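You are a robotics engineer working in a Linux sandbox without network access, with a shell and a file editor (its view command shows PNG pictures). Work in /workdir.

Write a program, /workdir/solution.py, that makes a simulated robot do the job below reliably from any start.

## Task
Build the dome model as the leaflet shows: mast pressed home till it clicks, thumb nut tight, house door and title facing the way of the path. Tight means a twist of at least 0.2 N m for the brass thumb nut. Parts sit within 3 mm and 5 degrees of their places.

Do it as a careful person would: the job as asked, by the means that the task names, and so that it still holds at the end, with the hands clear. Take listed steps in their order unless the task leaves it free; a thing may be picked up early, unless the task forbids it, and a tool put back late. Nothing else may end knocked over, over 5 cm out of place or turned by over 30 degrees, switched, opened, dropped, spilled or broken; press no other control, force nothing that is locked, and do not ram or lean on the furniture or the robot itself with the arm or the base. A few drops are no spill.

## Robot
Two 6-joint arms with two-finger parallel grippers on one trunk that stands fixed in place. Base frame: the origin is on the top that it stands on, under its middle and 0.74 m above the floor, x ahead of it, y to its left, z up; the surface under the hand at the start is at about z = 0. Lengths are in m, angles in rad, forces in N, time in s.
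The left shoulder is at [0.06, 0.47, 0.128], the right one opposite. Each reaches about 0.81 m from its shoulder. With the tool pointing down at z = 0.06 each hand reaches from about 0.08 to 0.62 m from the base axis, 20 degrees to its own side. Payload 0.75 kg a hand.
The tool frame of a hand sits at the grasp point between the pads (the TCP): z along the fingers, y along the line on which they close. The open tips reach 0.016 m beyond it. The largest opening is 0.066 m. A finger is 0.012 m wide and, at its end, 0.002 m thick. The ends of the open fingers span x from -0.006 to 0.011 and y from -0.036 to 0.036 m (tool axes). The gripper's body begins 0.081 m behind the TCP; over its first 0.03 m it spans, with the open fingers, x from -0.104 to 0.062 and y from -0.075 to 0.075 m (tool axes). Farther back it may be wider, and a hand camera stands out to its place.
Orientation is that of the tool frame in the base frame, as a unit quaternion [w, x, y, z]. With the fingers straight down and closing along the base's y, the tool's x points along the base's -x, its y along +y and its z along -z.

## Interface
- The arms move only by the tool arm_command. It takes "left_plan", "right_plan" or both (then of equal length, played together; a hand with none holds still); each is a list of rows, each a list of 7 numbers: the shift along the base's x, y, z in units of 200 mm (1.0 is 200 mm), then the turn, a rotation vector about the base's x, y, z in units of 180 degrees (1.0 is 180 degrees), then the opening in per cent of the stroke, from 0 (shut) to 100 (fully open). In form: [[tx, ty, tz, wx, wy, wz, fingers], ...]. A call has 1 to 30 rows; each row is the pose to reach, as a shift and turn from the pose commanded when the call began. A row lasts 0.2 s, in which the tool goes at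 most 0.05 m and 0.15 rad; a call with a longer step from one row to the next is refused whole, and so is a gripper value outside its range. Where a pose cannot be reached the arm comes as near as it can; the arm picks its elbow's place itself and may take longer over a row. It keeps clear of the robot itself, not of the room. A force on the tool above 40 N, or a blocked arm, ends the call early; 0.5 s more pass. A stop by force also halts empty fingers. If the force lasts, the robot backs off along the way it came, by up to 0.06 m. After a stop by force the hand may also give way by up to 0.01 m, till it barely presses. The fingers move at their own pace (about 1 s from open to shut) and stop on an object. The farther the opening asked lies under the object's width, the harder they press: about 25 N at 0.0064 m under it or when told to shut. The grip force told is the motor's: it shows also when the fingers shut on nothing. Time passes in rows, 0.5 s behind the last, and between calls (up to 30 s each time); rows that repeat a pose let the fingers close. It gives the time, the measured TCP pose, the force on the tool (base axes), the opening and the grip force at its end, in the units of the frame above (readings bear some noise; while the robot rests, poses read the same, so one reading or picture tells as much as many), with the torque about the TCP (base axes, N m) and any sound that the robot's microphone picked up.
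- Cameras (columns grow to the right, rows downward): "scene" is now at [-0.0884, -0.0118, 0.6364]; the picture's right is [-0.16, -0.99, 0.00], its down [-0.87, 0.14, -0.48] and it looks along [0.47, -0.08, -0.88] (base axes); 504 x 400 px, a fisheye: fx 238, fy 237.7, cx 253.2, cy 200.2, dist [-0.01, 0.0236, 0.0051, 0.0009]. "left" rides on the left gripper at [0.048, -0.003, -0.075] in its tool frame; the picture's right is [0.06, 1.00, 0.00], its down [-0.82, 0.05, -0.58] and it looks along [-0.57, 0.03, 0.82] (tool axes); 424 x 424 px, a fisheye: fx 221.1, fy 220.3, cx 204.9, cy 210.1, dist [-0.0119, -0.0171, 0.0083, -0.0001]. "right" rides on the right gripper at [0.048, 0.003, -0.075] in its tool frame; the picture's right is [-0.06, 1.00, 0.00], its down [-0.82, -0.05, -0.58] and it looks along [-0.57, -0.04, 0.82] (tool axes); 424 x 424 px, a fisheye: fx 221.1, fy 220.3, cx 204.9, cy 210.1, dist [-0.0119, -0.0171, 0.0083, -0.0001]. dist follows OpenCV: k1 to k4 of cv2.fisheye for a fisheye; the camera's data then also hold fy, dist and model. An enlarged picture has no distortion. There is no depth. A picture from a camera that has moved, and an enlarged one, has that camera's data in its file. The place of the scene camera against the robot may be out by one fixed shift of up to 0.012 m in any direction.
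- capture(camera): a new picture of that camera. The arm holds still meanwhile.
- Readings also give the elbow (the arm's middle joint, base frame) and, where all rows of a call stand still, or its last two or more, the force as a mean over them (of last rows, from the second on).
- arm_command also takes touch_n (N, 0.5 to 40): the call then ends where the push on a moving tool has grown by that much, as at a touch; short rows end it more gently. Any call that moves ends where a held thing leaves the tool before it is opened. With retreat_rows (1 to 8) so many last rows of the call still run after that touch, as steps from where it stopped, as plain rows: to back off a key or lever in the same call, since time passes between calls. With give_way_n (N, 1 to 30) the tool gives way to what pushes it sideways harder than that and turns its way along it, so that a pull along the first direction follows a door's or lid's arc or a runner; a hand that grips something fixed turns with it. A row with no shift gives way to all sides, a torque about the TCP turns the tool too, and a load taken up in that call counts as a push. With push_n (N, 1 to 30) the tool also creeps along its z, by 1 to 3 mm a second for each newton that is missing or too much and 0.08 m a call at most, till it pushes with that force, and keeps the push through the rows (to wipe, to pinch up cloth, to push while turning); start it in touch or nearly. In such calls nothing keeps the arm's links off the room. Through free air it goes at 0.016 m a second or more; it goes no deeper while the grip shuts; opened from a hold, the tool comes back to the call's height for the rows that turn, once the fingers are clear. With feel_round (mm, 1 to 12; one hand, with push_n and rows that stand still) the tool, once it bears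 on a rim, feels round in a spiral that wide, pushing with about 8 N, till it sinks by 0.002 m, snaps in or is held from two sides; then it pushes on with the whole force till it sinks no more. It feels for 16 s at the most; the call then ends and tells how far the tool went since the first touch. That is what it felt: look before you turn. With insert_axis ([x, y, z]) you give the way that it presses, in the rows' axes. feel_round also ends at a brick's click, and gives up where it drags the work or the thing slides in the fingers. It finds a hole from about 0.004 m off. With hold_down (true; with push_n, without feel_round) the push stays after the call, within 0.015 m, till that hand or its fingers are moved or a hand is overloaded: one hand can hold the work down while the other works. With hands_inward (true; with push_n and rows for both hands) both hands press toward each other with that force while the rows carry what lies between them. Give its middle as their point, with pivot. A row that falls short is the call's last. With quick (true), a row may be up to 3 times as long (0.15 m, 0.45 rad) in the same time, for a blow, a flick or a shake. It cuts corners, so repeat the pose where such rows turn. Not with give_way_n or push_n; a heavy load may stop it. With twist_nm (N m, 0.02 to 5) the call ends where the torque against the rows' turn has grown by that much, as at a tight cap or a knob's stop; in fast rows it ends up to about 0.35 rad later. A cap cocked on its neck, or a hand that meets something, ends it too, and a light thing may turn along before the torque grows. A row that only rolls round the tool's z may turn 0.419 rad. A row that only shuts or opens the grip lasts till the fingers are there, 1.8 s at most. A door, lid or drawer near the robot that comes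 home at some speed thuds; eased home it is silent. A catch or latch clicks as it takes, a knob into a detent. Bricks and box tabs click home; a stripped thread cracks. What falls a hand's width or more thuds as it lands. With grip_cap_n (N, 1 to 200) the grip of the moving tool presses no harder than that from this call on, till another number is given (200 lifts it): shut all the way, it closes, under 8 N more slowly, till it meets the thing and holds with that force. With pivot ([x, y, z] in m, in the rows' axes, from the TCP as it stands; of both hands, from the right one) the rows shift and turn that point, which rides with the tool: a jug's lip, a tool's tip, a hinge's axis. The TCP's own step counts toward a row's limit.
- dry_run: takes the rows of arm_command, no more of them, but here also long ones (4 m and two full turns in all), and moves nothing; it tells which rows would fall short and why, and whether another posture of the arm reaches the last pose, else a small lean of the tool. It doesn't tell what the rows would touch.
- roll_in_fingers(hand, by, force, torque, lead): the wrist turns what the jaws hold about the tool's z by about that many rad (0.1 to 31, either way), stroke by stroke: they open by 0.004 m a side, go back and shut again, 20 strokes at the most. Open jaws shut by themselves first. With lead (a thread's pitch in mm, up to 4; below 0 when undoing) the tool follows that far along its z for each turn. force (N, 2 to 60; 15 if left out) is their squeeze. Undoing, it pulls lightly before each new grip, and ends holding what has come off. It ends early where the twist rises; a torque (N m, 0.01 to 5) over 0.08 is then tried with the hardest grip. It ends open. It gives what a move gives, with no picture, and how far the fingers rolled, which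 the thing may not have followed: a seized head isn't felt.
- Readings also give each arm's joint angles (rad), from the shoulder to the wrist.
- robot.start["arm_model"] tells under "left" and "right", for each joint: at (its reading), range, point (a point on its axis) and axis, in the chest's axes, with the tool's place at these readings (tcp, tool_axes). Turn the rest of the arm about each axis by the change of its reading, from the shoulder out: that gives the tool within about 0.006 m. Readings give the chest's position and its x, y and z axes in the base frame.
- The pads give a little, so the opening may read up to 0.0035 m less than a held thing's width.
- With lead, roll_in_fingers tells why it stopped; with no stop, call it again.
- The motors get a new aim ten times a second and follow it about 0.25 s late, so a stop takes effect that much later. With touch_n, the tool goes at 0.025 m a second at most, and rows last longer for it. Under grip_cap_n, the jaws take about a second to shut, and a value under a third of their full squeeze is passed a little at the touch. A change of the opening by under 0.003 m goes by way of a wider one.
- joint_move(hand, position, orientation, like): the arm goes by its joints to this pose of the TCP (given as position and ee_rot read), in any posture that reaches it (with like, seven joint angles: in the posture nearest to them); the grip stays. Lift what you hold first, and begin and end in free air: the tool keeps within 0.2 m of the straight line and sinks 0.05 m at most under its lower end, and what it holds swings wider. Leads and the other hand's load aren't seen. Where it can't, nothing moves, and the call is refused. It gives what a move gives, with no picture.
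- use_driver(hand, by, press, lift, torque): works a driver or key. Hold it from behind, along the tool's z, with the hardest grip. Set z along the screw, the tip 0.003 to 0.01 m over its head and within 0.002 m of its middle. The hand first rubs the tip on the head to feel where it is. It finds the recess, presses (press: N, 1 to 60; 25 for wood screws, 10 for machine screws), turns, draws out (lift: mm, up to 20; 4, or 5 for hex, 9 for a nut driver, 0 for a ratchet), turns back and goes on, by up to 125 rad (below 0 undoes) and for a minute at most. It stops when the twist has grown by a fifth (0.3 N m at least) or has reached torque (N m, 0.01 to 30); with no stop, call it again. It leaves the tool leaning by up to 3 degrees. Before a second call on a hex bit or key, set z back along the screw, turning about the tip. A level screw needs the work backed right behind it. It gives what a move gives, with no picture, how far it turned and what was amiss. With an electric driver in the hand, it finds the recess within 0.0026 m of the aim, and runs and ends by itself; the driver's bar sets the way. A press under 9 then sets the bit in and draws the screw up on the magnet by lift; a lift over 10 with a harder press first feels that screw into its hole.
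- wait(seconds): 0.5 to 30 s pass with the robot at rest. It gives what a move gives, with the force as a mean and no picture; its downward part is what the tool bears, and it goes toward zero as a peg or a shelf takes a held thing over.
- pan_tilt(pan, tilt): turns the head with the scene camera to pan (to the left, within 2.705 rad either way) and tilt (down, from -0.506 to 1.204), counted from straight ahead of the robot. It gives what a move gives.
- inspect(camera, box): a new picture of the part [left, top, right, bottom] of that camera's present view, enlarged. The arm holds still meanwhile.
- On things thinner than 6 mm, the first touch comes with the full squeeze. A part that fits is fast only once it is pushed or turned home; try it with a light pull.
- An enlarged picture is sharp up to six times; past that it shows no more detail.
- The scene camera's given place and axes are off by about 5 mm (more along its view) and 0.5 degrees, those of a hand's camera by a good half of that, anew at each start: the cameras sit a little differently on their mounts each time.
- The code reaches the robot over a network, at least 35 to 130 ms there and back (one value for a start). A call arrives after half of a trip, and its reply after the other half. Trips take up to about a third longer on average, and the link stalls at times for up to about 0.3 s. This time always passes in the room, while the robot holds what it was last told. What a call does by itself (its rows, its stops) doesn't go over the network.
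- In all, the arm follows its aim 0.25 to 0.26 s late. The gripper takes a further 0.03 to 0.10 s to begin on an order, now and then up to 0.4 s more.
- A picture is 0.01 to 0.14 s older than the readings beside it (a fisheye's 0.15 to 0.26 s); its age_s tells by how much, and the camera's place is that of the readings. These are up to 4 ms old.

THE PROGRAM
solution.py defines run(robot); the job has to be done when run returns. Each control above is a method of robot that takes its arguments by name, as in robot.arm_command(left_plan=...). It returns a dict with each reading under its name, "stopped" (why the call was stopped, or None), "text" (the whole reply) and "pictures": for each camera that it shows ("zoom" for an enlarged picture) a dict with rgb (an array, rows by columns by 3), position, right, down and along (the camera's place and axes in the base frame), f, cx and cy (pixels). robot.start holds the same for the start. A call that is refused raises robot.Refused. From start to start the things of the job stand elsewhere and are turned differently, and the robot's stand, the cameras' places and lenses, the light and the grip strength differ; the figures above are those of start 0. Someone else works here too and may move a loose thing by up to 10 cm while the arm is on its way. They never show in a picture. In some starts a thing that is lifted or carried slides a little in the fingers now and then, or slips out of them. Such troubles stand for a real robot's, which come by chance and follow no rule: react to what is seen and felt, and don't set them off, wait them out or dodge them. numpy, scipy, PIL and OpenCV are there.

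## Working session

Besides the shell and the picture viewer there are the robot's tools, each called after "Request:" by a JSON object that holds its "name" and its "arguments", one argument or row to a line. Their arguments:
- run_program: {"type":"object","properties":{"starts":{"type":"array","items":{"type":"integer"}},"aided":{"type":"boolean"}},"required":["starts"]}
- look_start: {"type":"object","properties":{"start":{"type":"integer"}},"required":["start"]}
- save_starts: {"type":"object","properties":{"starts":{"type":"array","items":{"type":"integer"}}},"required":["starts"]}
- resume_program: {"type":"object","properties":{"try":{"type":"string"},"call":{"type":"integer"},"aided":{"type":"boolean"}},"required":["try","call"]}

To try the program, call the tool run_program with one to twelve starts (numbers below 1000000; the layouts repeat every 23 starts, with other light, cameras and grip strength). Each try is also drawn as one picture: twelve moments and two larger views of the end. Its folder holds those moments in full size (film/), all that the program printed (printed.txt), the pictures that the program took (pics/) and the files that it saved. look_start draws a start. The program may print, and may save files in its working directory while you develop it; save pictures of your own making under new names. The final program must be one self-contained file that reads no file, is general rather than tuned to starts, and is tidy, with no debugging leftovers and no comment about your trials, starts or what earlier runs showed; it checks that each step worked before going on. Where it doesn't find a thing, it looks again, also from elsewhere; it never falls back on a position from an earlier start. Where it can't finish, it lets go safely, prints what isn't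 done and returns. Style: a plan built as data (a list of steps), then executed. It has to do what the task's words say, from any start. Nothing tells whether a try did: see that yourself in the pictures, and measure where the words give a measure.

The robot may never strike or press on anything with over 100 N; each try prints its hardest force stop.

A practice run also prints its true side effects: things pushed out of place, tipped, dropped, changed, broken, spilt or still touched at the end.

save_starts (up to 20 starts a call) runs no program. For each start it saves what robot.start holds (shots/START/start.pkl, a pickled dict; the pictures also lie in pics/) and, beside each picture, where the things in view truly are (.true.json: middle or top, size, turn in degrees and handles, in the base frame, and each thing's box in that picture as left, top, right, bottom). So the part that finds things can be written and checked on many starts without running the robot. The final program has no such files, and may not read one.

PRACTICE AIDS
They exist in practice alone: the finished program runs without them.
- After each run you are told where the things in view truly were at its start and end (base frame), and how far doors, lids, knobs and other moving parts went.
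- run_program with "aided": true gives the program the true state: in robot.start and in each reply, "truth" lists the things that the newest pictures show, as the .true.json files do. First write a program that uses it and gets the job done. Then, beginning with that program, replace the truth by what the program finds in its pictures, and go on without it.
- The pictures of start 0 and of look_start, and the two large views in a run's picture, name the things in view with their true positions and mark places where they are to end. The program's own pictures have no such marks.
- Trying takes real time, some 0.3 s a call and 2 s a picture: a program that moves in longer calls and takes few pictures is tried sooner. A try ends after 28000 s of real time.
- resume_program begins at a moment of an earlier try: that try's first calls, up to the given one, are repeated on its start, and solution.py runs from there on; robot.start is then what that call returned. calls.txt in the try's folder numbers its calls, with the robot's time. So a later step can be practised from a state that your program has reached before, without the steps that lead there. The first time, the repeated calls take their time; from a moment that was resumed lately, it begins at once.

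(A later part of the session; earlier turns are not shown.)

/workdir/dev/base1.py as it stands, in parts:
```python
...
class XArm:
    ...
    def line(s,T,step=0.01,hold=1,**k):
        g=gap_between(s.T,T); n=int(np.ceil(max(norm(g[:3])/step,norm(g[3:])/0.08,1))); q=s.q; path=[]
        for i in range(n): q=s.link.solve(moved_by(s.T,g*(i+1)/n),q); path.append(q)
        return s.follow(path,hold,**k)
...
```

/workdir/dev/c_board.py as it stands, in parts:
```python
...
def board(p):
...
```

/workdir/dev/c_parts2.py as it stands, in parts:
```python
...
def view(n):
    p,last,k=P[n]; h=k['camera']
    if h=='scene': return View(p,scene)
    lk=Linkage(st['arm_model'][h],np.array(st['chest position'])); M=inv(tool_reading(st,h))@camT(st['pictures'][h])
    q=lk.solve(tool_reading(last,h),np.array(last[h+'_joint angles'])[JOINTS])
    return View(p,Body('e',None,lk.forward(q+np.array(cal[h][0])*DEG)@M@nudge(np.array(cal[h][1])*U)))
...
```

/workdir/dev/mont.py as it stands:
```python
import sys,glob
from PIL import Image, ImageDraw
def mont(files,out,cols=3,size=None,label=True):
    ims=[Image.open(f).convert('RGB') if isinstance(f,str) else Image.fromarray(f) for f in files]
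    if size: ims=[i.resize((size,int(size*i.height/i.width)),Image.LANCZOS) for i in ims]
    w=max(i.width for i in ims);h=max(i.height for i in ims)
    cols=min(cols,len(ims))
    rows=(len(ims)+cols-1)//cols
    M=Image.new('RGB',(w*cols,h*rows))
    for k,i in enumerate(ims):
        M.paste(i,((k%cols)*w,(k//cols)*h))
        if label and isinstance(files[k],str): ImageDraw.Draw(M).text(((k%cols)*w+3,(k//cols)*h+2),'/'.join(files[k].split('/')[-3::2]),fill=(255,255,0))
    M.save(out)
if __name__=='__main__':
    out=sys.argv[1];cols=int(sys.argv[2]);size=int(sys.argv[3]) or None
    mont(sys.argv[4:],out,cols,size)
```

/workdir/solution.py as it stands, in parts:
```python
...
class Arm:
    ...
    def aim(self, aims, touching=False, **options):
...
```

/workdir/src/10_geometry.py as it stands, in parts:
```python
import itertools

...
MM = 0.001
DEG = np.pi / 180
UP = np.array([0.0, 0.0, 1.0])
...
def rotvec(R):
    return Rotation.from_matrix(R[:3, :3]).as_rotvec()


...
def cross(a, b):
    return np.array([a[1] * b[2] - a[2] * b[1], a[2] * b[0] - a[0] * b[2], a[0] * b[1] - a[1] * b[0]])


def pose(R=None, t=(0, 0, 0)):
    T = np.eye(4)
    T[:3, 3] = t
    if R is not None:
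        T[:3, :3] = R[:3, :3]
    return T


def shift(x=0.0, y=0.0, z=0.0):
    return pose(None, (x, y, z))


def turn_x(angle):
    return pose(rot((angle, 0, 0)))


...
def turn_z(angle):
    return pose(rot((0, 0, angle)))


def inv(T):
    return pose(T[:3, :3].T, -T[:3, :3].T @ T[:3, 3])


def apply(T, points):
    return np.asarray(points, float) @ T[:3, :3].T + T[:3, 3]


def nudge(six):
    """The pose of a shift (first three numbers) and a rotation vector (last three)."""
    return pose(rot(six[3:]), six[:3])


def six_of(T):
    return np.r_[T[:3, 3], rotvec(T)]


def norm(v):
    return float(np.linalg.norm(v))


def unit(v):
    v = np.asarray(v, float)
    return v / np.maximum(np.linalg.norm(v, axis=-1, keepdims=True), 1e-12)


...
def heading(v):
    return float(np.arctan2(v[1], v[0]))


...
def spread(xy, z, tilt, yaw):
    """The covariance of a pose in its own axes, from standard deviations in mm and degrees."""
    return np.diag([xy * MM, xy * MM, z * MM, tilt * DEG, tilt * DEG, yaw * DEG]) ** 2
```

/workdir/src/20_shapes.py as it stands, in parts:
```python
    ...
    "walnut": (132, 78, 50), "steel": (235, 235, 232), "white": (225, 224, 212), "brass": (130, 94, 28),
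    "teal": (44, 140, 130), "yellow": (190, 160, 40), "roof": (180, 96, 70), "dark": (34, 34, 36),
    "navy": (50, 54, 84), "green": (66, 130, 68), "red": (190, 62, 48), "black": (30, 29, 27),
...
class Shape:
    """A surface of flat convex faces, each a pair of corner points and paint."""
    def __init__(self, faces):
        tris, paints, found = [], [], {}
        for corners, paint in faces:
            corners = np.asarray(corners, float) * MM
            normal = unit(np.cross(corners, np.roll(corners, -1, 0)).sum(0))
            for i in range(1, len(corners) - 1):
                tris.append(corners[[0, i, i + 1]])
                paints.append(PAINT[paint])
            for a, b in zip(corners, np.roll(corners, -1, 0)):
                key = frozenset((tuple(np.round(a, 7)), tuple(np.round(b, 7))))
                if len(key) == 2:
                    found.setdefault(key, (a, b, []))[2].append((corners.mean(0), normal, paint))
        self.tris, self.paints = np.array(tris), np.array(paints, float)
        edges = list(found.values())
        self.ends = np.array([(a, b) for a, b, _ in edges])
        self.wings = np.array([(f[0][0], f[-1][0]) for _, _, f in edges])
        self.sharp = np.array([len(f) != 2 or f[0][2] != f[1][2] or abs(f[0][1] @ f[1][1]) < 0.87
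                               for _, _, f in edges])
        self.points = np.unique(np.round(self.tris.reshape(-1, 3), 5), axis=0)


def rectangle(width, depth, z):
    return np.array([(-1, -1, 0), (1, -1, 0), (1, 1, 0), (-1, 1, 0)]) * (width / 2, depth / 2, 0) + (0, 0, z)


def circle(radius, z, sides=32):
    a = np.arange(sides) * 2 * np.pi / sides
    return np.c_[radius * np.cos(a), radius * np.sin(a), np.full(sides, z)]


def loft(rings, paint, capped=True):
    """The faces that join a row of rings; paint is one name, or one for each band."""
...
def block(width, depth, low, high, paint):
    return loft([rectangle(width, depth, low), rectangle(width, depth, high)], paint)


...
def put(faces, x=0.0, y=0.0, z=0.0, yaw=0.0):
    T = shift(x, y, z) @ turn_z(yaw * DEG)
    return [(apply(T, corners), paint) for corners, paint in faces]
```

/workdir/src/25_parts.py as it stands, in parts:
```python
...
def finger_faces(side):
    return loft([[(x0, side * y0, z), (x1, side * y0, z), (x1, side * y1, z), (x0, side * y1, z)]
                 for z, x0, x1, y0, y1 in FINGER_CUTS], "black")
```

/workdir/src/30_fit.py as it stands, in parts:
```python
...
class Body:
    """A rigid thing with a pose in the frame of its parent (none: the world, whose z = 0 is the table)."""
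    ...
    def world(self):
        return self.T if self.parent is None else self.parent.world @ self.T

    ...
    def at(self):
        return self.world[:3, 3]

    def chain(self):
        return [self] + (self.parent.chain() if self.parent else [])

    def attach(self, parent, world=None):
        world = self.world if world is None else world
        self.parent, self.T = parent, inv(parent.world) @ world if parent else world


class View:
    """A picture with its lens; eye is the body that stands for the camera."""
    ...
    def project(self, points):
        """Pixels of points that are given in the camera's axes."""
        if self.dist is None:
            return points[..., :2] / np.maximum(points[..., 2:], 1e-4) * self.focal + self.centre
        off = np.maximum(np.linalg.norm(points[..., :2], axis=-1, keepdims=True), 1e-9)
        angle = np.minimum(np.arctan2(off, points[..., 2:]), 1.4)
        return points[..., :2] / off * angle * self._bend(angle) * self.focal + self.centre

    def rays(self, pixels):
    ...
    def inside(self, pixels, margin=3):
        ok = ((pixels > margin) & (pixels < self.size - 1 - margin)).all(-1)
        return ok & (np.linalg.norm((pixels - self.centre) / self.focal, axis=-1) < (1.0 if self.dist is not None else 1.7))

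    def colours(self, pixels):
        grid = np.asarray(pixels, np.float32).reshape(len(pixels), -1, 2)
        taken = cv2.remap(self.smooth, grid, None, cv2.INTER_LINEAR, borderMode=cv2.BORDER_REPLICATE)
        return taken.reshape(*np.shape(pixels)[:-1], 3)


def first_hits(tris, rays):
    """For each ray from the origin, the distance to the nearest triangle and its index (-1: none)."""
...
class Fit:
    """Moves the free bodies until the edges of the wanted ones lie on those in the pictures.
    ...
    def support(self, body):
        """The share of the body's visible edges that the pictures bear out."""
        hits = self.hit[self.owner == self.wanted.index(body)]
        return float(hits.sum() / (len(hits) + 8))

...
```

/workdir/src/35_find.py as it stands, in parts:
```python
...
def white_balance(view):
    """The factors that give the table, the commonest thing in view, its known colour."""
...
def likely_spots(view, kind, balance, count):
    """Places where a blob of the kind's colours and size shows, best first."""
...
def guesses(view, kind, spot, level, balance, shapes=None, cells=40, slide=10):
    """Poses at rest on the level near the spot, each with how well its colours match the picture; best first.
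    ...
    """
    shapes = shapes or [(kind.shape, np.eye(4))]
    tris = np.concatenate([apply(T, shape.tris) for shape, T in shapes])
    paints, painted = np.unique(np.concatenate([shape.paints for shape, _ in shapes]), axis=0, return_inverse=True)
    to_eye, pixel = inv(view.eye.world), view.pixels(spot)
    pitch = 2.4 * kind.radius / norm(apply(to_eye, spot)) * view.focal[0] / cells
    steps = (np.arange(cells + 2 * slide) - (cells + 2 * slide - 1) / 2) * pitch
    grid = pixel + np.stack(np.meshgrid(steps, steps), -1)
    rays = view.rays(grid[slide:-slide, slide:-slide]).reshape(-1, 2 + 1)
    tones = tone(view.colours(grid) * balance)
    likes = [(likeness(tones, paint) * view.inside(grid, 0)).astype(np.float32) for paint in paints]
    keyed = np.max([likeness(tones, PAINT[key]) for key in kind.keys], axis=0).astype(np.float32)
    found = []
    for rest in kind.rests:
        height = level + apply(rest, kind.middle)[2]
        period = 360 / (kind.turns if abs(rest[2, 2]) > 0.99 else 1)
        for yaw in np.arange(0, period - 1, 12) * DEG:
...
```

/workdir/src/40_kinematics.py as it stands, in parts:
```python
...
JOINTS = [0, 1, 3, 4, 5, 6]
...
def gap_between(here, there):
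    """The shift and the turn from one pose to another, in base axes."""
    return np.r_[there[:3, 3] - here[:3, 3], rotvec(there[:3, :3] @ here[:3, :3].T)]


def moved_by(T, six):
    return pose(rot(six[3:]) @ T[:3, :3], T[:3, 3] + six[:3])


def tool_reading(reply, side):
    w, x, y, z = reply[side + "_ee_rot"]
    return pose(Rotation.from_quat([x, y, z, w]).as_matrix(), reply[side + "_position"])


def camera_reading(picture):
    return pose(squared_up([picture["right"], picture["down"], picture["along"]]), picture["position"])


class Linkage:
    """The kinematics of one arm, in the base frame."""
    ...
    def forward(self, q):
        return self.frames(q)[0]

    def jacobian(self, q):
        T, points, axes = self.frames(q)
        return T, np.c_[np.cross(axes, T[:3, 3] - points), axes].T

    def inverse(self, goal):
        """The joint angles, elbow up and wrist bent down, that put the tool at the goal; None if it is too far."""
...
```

```bash
cd /workdir; python - <<'E'
import re
s=open('src/20_shapes.py').read()
s=s.replace('"teal": (44, 140, 130)','"teal": (50, 122, 117)')
s=s.replace('''        self.points = np.unique(np.round(self.tris.reshape(-1, 3), 5), axis=0)
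''','''        self.points = np.unique(np.round(self.tris.reshape(-1, 3), 5), axis=0)

    @functools.cache
    def cloud(self, spacing=3 * MM):
        """Points all over the surface, about that far apart."""
        points = []
        for a, b, c in self.tris:
            steps = [np.linspace(0, 1, int(length / spacing * 1.5) + 2) for length in (max(norm(b - a), norm(c - a)), norm(c - b))]
            s, t = (grid.reshape(-1, 1) for grid in np.meshgrid(*steps))
            points.append(a + s * (b - a + t * (c - b)))
        points = np.concatenate([self.points, *points])
        return points[np.unique(np.round(points / spacing), axis=0, return_index=True)[1]]
''')
open('src/20_shapes.py','w').write(s)
s=open('src/10_geometry.py').read()
s=s.replace('import itertools','import functools\nimport itertools')
s+='''

def spread_about(T, cov):
    """The covariance of a body's pose in its own axes, from that of a frame which is at T on the body."""
    R = T[:3, :3]
    carry = np.block([[R, np.cross(T[:3, 3], R.T).T], [np.zeros((3, 3)), R]])
    return carry @ cov @ carry.T


def ball(centre, radius):
    return centre + radius * np.vstack([np.eye(3), -np.eye(3)])
'''
open('src/10_geometry.py','w').write(s)
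s=open('src/25_parts.py').read()
s+='''

def palm_faces():
    """The rail of the fingers, the two cameras and the wrist, in the tool's axes."""
    boxes = ((-36, 26, 152, -108, -80), (26, 62, 24, -100, -70), (-113, -30, 44, -145, -90), (-35, 35, 64, -235, -108))
    return [face for x0, x1, depth, low, high in boxes for face in put(block(x1 - x0, depth, low, high, "black"), (x0 + x1) / 2)]


def stand_faces(shoulders):
    """The robot's post and the feet of its arms."""
    faces = loft([circle(r, z, 12) for r, z in ((52, 0), (52, 20), (24, 25), (24, 560))], "black")
    for x, y, _ in shoulders:
        faces += put(loft([circle(r, z, 12) for r, z in ((90, 0), (90, 75), (65, 80), (65, 160))], "black"), x / MM, y / MM)
    return faces
'''
open('src/25_parts.py','w').write(s)
s=open('src/35_find.py').read().replace('reshape(-1, 2 + 1)','reshape(-1, 3)')
open('src/35_find.py','w').write(s)
E
cat > src/45_arm.py <<'E'


STROKE = 66 * MM
PAD = np.array([2.8, 0, 11]) * MM
FINGERS, PALM = {side: Shape(finger_faces(side)) for side in (1, -1)}, Shape(palm_faces())
ROW_UNITS = np.array([0.2, 0.2, 0.2, np.pi, np.pi, np.pi])
PLAY = spread(0.8, 0.5, 0.3, 0.15)


class Trouble(Exception):
    """A step went wrong in a way that looking again and trying afresh may mend."""


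class Camera:
    def __init__(self, rig, name, hand=None):
        picture = rig.robot.start["pictures"][name]
        self.rig, self.name, self.eye = rig, name, Body(name + " camera", T=camera_reading(picture))
        if hand:
            self.eye.T, self.eye.parent = inv(tool_reading(rig.robot.start, name)) @ self.eye.T, hand
        self.lens = View(picture, self.eye)

    def whole(self):
        return View(self.rig.call("capture", camera=self.name)["pictures"][self.name], self.eye)

    def close_up(self, points):
        """An enlarged picture of these points, or None if they are out of view."""
        pixels, size = self.lens.pixels(points), self.lens.size
        middle = (pixels.min(0) + pixels.max(0)) / 2
        if not self.lens.inside(middle, 10):
            return None
        half = np.clip(np.ptp(pixels, axis=0).max() / 2, size[0] / 12, 130)
        middle = np.clip(middle, half, size - half)
        box = [int(x) for x in (*(middle - half), *(middle + half))]
        return View(self.rig.call("inspect", camera=self.name, box=box)["pictures"]["zoom"], self.eye)


class Arm:
    """One arm: where its hand truly is, and how to bring it to a pose in spite of soft, sticky joints.

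    The true pose differs from the reading by a shift of the base, an offset in each joint and some play in the
    hand. These fifteen errors are learnt from the pictures.
    """

    def __init__(self, rig, side):
        start = rig.robot.start
        self.rig, self.side = rig, side
        self.link = Linkage(start["arm_model"][side], np.array(start["chest position"]))
        self.hand = Body(side + " hand", PALM)
        self.fingers = {s: Body("finger", shape, parent=self.hand) for s, shape in FINGERS.items()}
        self.camera = Camera(rig, side, self.hand)
        self.errors = np.zeros(15)
        self.cov = block_diag(np.diag([10, 10, 3]) ** 2 * MM ** 2, np.diag([1.5, 1, 1, 3, 2, 3]) ** 2 * DEG ** 2, PLAY)
        self.opening, self.held, self.grasp = STROKE, None, None
        self.read(start)

    def read(self, reply):
        """Takes the readings; the tool's position is told more finely than the joints, so it refines them."""
        q = np.array(reply[self.side + "_joint angles"])[JOINTS]
        T, J = self.link.jacobian(q)
        miss = reply[self.side + "_position"] - T[:3, 3]
        self.q = q + J[:3].T @ np.linalg.solve(J[:3] @ J[:3].T + 0.01 * np.eye(3), miss)
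        self.gap = reply[self.side + "_finger_gap"]
        self.hand.T = self.pose_at(self.q)
        for side, finger in self.fingers.items():
            finger.T = shift(0, side * self.gap / 2)

    def pose_at(self, q):
        return shift(*self.errors[:3]) @ self.link.forward(q + self.errors[3:9]) @ nudge(self.errors[9:])

    def angles_for(self, T):
        """The joint readings at which the hand is truly at this pose, or None."""
        q = self.link.inverse(shift(*-self.errors[:3]) @ T @ inv(nudge(self.errors[9:])))
        return None if q is None else q - self.errors[3:9]

    def _slopes(self):
        T, J = self.link.jacobian(self.q + self.errors[3:9])
        return np.c_[block_diag(T[:3, :3].T, T[:3, :3].T) @ np.c_[np.eye(6, 3), J], np.eye(6)]

    def doubt(self):
        slopes = self._slopes()
        return slopes @ self.cov @ slopes.T

    def learn(self, left):
        """Takes in the hand's pose as a fit has set it; left is the covariance that the fit leaves."""
        seen, before = self.hand.T, self.doubt()
        gain = self.cov @ self._slopes().T @ np.linalg.inv(before)
        self.errors += gain @ six_of(inv(self.pose_at(self.q)) @ seen)
        self.errors[9:] = six_of(nudge(self.errors[9:]) @ inv(self.pose_at(self.q)) @ seen)
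        self.cov -= gain @ (before - left) @ gain.T
        self.cov[9:, 9:] += 0.3 * PLAY

    def forget_play(self):
        self.errors[9:] = 0
        self.cov = block_diag(self.cov[:9, :9] + np.diag([0.3 * MM] * 3 + [0.05 * DEG] * 6) ** 2, PLAY)
        self.hand.T = self.pose_at(self.q)

    def send(self, shifts, **options):
        """One call with a row for each of these shifts and turns, which count from the present aim."""
        rows = [[*(six / ROW_UNITS).tolist(), 100 * self.opening / STROKE] for six in shifts]
        reply = self.rig.call("arm_command", **{self.side + "_plan": rows}, **options)
        if reply["stopped"] and "twist_nm" not in options:
            raise Trouble(f"the {self.side} arm was stopped: {reply['stopped']}")
        return reply

    def follow(self, path, rest=0):
        """Moves through these joint angles and then holds still for some rows."""
        poses = [self.link.forward(q) for q in [self.q, *path, *[path[-1]] * rest]]
        for first in range(0, len(poses) - 1, 30):
            self.send([gap_between(poses[first], T) for T in poses[first + 1:first + 31]])
        if norm(gap_between(self.link.forward(self.q), poses[-1])[:3]) > 0.025:
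            raise Trouble(f"the {self.side} arm fell short")

    def sweep(self, corners, stride=0.035, turn=0.12):
        """Joint angles along straight lines through these, near enough to each other to be rows."""
        path = []
        for q0, q1 in zip(corners, corners[1:]):
            poses = [self.link.forward(q) for q in np.linspace(q0, q1, 7)]
            gaps = 6 * np.linalg.norm([gap_between(a, b).reshape(2, 3) for a, b in zip(poses, poses[1:])], axis=2)
            path += list(np.linspace(q0, q1, int((gaps / (stride, turn)).max()) + 2)[1:])
        return path

    def move(self, goal, stride=0.012, rest=0):
        """Goes to the pose along a straight line."""
        gap = gap_between(self.hand.T, goal)
        count = int(max(norm(gap[:3]) / stride, norm(gap[3:]) / 0.06)) + 1
        path = [self.angles_for(moved_by(self.hand.T, gap * (i + 1) / count)) for i in range(count)]
        if any(q is None or q[2] < 0.29 for q in path) or np.abs(np.diff([self.q] + path, axis=0)).max() > 0.6:
            raise Trouble(f"the {self.side} arm cannot reach along a straight line")
        self.follow(path, rest)

    def slide(self, by, rest=0, **options):
        """Shifts the aim without turning it, which the joints follow most evenly."""
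        T, J = self.link.jacobian(self.q)
        asked = J @ np.linalg.solve(self.link.jacobian(self.q + self.errors[3:9])[1], np.r_[by, 0, 0, 0])
        count = int(norm(by) / 0.006) + 1
        return self.send([np.r_[asked[:3] * min(1, (i + 1) / count), 0, 0, 0] for i in range(count + rest)], **options)

    def misses(self, goal, points):
        """From these points of the hand to where the goal puts them."""
        return apply(goal, points) - apply(self.hand.T, points)

    def settle(self, goal, points, within, along=UP, turn_within=0.8 * DEG):
        """Brings these points of the hand to where the goal puts them; along that direction, thrice as much may lack."""
        for attempt in range(16):
            misses, ease = self.misses(goal, points), 1 + max(0, attempt - 5) / 8
            axial = misses @ along
            worst = np.linalg.norm(misses - axial[:, None] * along * 2 / 3, axis=1).max()
            turn = norm(gap_between(self.hand.T, goal)[3:])
            trace("   settle", misses.ravel() / MM, round(turn / DEG, 2))
            if worst < within * ease and turn < turn_within * ease:
                break
            if turn > turn_within * ease or np.linalg.norm(misses - misses.mean(0), axis=1).max() > 0.7 * within * ease:
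                self.move(goal)
            else:
                self.slide(misses.mean(0) - along * axial.mean() * (abs(axial.mean()) < 1.5 * within))

    def open_to(self, gap):
        self.opening = float(np.clip(gap, 0, STROKE))
        self.send([np.zeros(6)] * 3)
E
cat > src/50_rig.py <<'E'


# ---------------------------------------------------------------- what is where

ON_TABLE, ROUGHLY = spread(1.5, 0.15, 0.04, 0.4), spread(6, 3, 1, 5)
LOOSE, SEATED = spread(2.5, 1.5, 1.5, 4), spread(0.7, 1.5, 1.5, 2.5)
IN_FINGERS = np.diag([2.5 * MM, 0.7 * MM, 2.5 * MM, 2.5 * DEG, 4 * DEG, 2 * DEG]) ** 2
STANDS = {BOARD: 18 * MM, RACK: 9 * MM, HOLDER: 9 * MM}


class Thing(Body):
    """A body of a known kind; known tells whether it has been found."""

    def __init__(self, name, kind, T=None, parent=None):
        super().__init__(name, kind.shape, T, parent)
        self.kind, self.known = kind, False

    @property
    def middle(self):
        return apply(self.world, self.kind.middle)

    def loosely(self, cov):
        """The covariance in its own axes of a spread that is meant about its middle, in upright axes."""
        return spread_about(pose(self.world[:3, :3].T, self.kind.middle), cov)


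class Rig:
    """The robot, and what its cameras have told of the things round it."""

    def __init__(self, robot, things):
        self.robot, self.things = robot, things
        self.arms = [Arm(self, side) for side in ("left", "right")]
        self.camera = Camera(self, "scene")
        self.stand = Body("robot", Shape(stand_faces([arm.link.shoulder for arm in self.arms])))

    def call(self, name, **arguments):
        reply = getattr(self.robot, name)(**arguments)
        if "left_position" in reply:
            for arm in self.arms:
                arm.read(reply)
        return reply

    def other(self, arm):
        return self.arms[arm is self.arms[0]]

    def holder_of(self, thing):
        return next((arm for arm in self.arms if arm.held is thing), None)

    def known(self):
        return [thing for thing in self.things if thing.known]

    def scene(self):
        return self.known() + [body for arm in self.arms for body in (arm.hand, *arm.fingers.values())]

    def slack(self, thing):
        """How far a thing may be from where it was last seen."""
        if thing.kind in STANDS:
            return ON_TABLE
        if self.holder_of(thing):
            return spread_about(inv(thing.T) @ shift(*PAD), IN_FINGERS)
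        return SEATED if thing.parent else thing.loosely(LOOSE)

    def fit(self, views, wanted, free, needed, least=0.4, **options):
        """A fit that is kept only where it bears out the needed bodies; the hands that took part learn from it."""
        arms = [arm for arm in self.arms if any(arm.hand in body.chain() for body in wanted + [v.eye for v in views])]
        free = {**{arm.hand: arm.doubt() for arm in arms}, **free}
        before = [body.T for body in free]
        fit = Fit(views, wanted, free, self.scene(), **options)
        missed = [body for body in needed if fit.support(body) < least]
        trace_fit(self, fit, views, before, missed)
        if missed:
            for body, T in zip(free, before):
                body.T = T
        else:
            for arm in arms:
                arm.learn(fit.doubt(arm.hand))
        return missed

    def look(self, arm, needed, focus, also=()):
        """Looks with all three cameras and sets the poses right; returns the needed things that are not there."""
        views = [arm.camera.whole(), self.camera.close_up(focus), self.other(arm).camera.close_up(focus)]
        views = [view for view in views if view]
        stands = [thing for thing in self.known() if thing.kind in STANDS and norm(thing.at - focus.mean(0)) < 0.35]
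        wanted = list(dict.fromkeys([*needed, *also, *stands]))
        free = {thing: self.slack(thing) for thing in wanted}
        return (self.fit(views, wanted, free, needed, reaches=(14, 7, 4))
                and self.fit(views, wanted, {thing: 6 * cov for thing, cov in free.items()}, needed, reaches=(36, 12, 4), tries=20))

    def true_up_camera(self, arm):
        """Finds how a hand's camera sits on its mount, from the fingers in its picture."""
        eye, tips = arm.camera.eye, Body("fingertips", T=shift(z=16 * MM), parent=arm.hand)
        eye.attach(tips)
        Fit([arm.camera.lens], list(arm.fingers.values()), {tips: spread(3, 3, 0.8, 0.8)}, reaches=(20, 10, 5, 3), tries=12)
        eye.attach(arm.hand)

    def true_up_scene(self, board):
        """Sets the scene camera's pose so that the board lies flat on the table."""
        corners = apply(board.world, rectangle(130, 110, 0) * MM)
        views = [self.camera.close_up(ball(corner, 0.1)) for corner in corners]
        if self.fit(views, [board], {board: ROUGHLY}, [board], reaches=(12, 6, 3)):
            raise Trouble("the board is not seen clearly")
        flat = shift(*board.at[:2], STANDS[BOARD]) @ turn_z(heading(board.T[:, 0]))
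        self.camera.eye.T, board.T = flat @ inv(board.T) @ self.camera.eye.T, flat

    def level_at(self, point, thing):
        for stand in self.known():
            if stand.kind in STANDS and thing.kind not in STANDS:
                local, points = apply(inv(stand.world), point), stand.shape.points
                if (local > points.min(0))[:2].all() and (local < points.max(0))[:2].all():
                    return STANDS[stand.kind]
        return 0.0

    def explained(self, view, spot, thing):
        """Whether what shows at this spot is another thing that is known."""
        for other in self.known():
            if other.kind is LEAFLET:
                to_eye = inv(view.eye.world)
                if first_hits(apply(to_eye @ other.world, other.shape.tris), unit(apply(to_eye, [spot])))[1][0] >= 0:
                    return True
            elif other.kind is thing.kind and norm((other.middle - spot)[:2]) < 0.6 * thing.kind.radius:
                return True
        return False

    def find(self, thing, camera, view, doubt=ROUGHLY):
        """Searches the camera's whole view for the thing and checks the best places close up."""
        kind, balance = thing.kind, white_balance(view)
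        group = [thing] + [other for other in self.things if other.parent is thing]
        shapes = [(member.shape, inv(thing.world) @ member.world) for member in group]
        for member in group:
            member.known = False
        spots = [spot for spot in likely_spots(view, kind, balance, 16) if not self.explained(view, spot, thing)][:5]
        rough = [guesses(view, kind, spot, self.level_at(spot, thing), balance, shapes)[0] for spot in spots]
        for score, T in sorted(rough, key=lambda pair: -pair[0])[:3]:
            spot = apply(T, kind.middle)
            close = camera.close_up(ball(spot, 1.5 * kind.radius))
            if close is None:
                continue
            tried = []
            for score, T in guesses(close, kind, spot, self.level_at(spot, thing), balance * exposure(view, close), shapes):
                if len(tried) < 5 and all(norm(rotvec(inv(T) @ other)) > 0.3 for other, *_ in tried):
                    thing.attach(None, T)
                    fit = Fit([close], group, {thing: thing.loosely(doubt)}, self.scene(), (20, 8, 4))
                    tried.append((T, thing.T, fit.support(thing), score, fit.hit.sum() / (len(fit.hit) + 8) + 0.7 * score))
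            _, thing.T, support, score, _ = max(tried, key=lambda entry: entry[4])
            trace("find", thing.name, thing.middle / MM, round(heading(thing.T[:, 0]) / DEG), thing.T[2, :3], [np.round(t[2:4], 2) for t in tried])
            if support > 0.5 and score > 0.25:
                for member in group:
                    member.known = True
                return True
        return False
E
cat >> src/35_find.py <<'E'


def exposure(whole, close):
    """How much brighter the whole view shows what is in an enlarged picture from the same camera."""
    pixels = np.stack(np.meshgrid(*(np.linspace(0.1, 0.9, 20) * size for size in close.size)), -1)
    return np.median((whole.colours(whole.project(close.rays(pixels))) + 1) / (close.colours(pixels) + 1))
E
cd dev; python - <<'E'
from kit import *
for k in 'BOARD RACK HOLDER LEAFLET RIB HUB'.split():
    t=time.time(); print(k,len(globals()[k].shape.cloud()),round(time.time()-t,2))
T=shift(.01,.02,.03)@turn_x(.3); C=np.zeros((6,6)); C[3,3]=1
v=spread_about(T,C); e=six_of(T@nudge(np.array([0,0,0,1e-6,0,0]))@inv(T))/1e-6; print(np.abs(v-np.outer(e,e)).max())
E
```

```text
BOARD 22920 0.87
RACK 10844 0.65
HOLDER 6176 0.35
LEAFLET 22424 0.43
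RIB 829 0.02
HUB 1458 0.04
1.5001575762868535e-08
```

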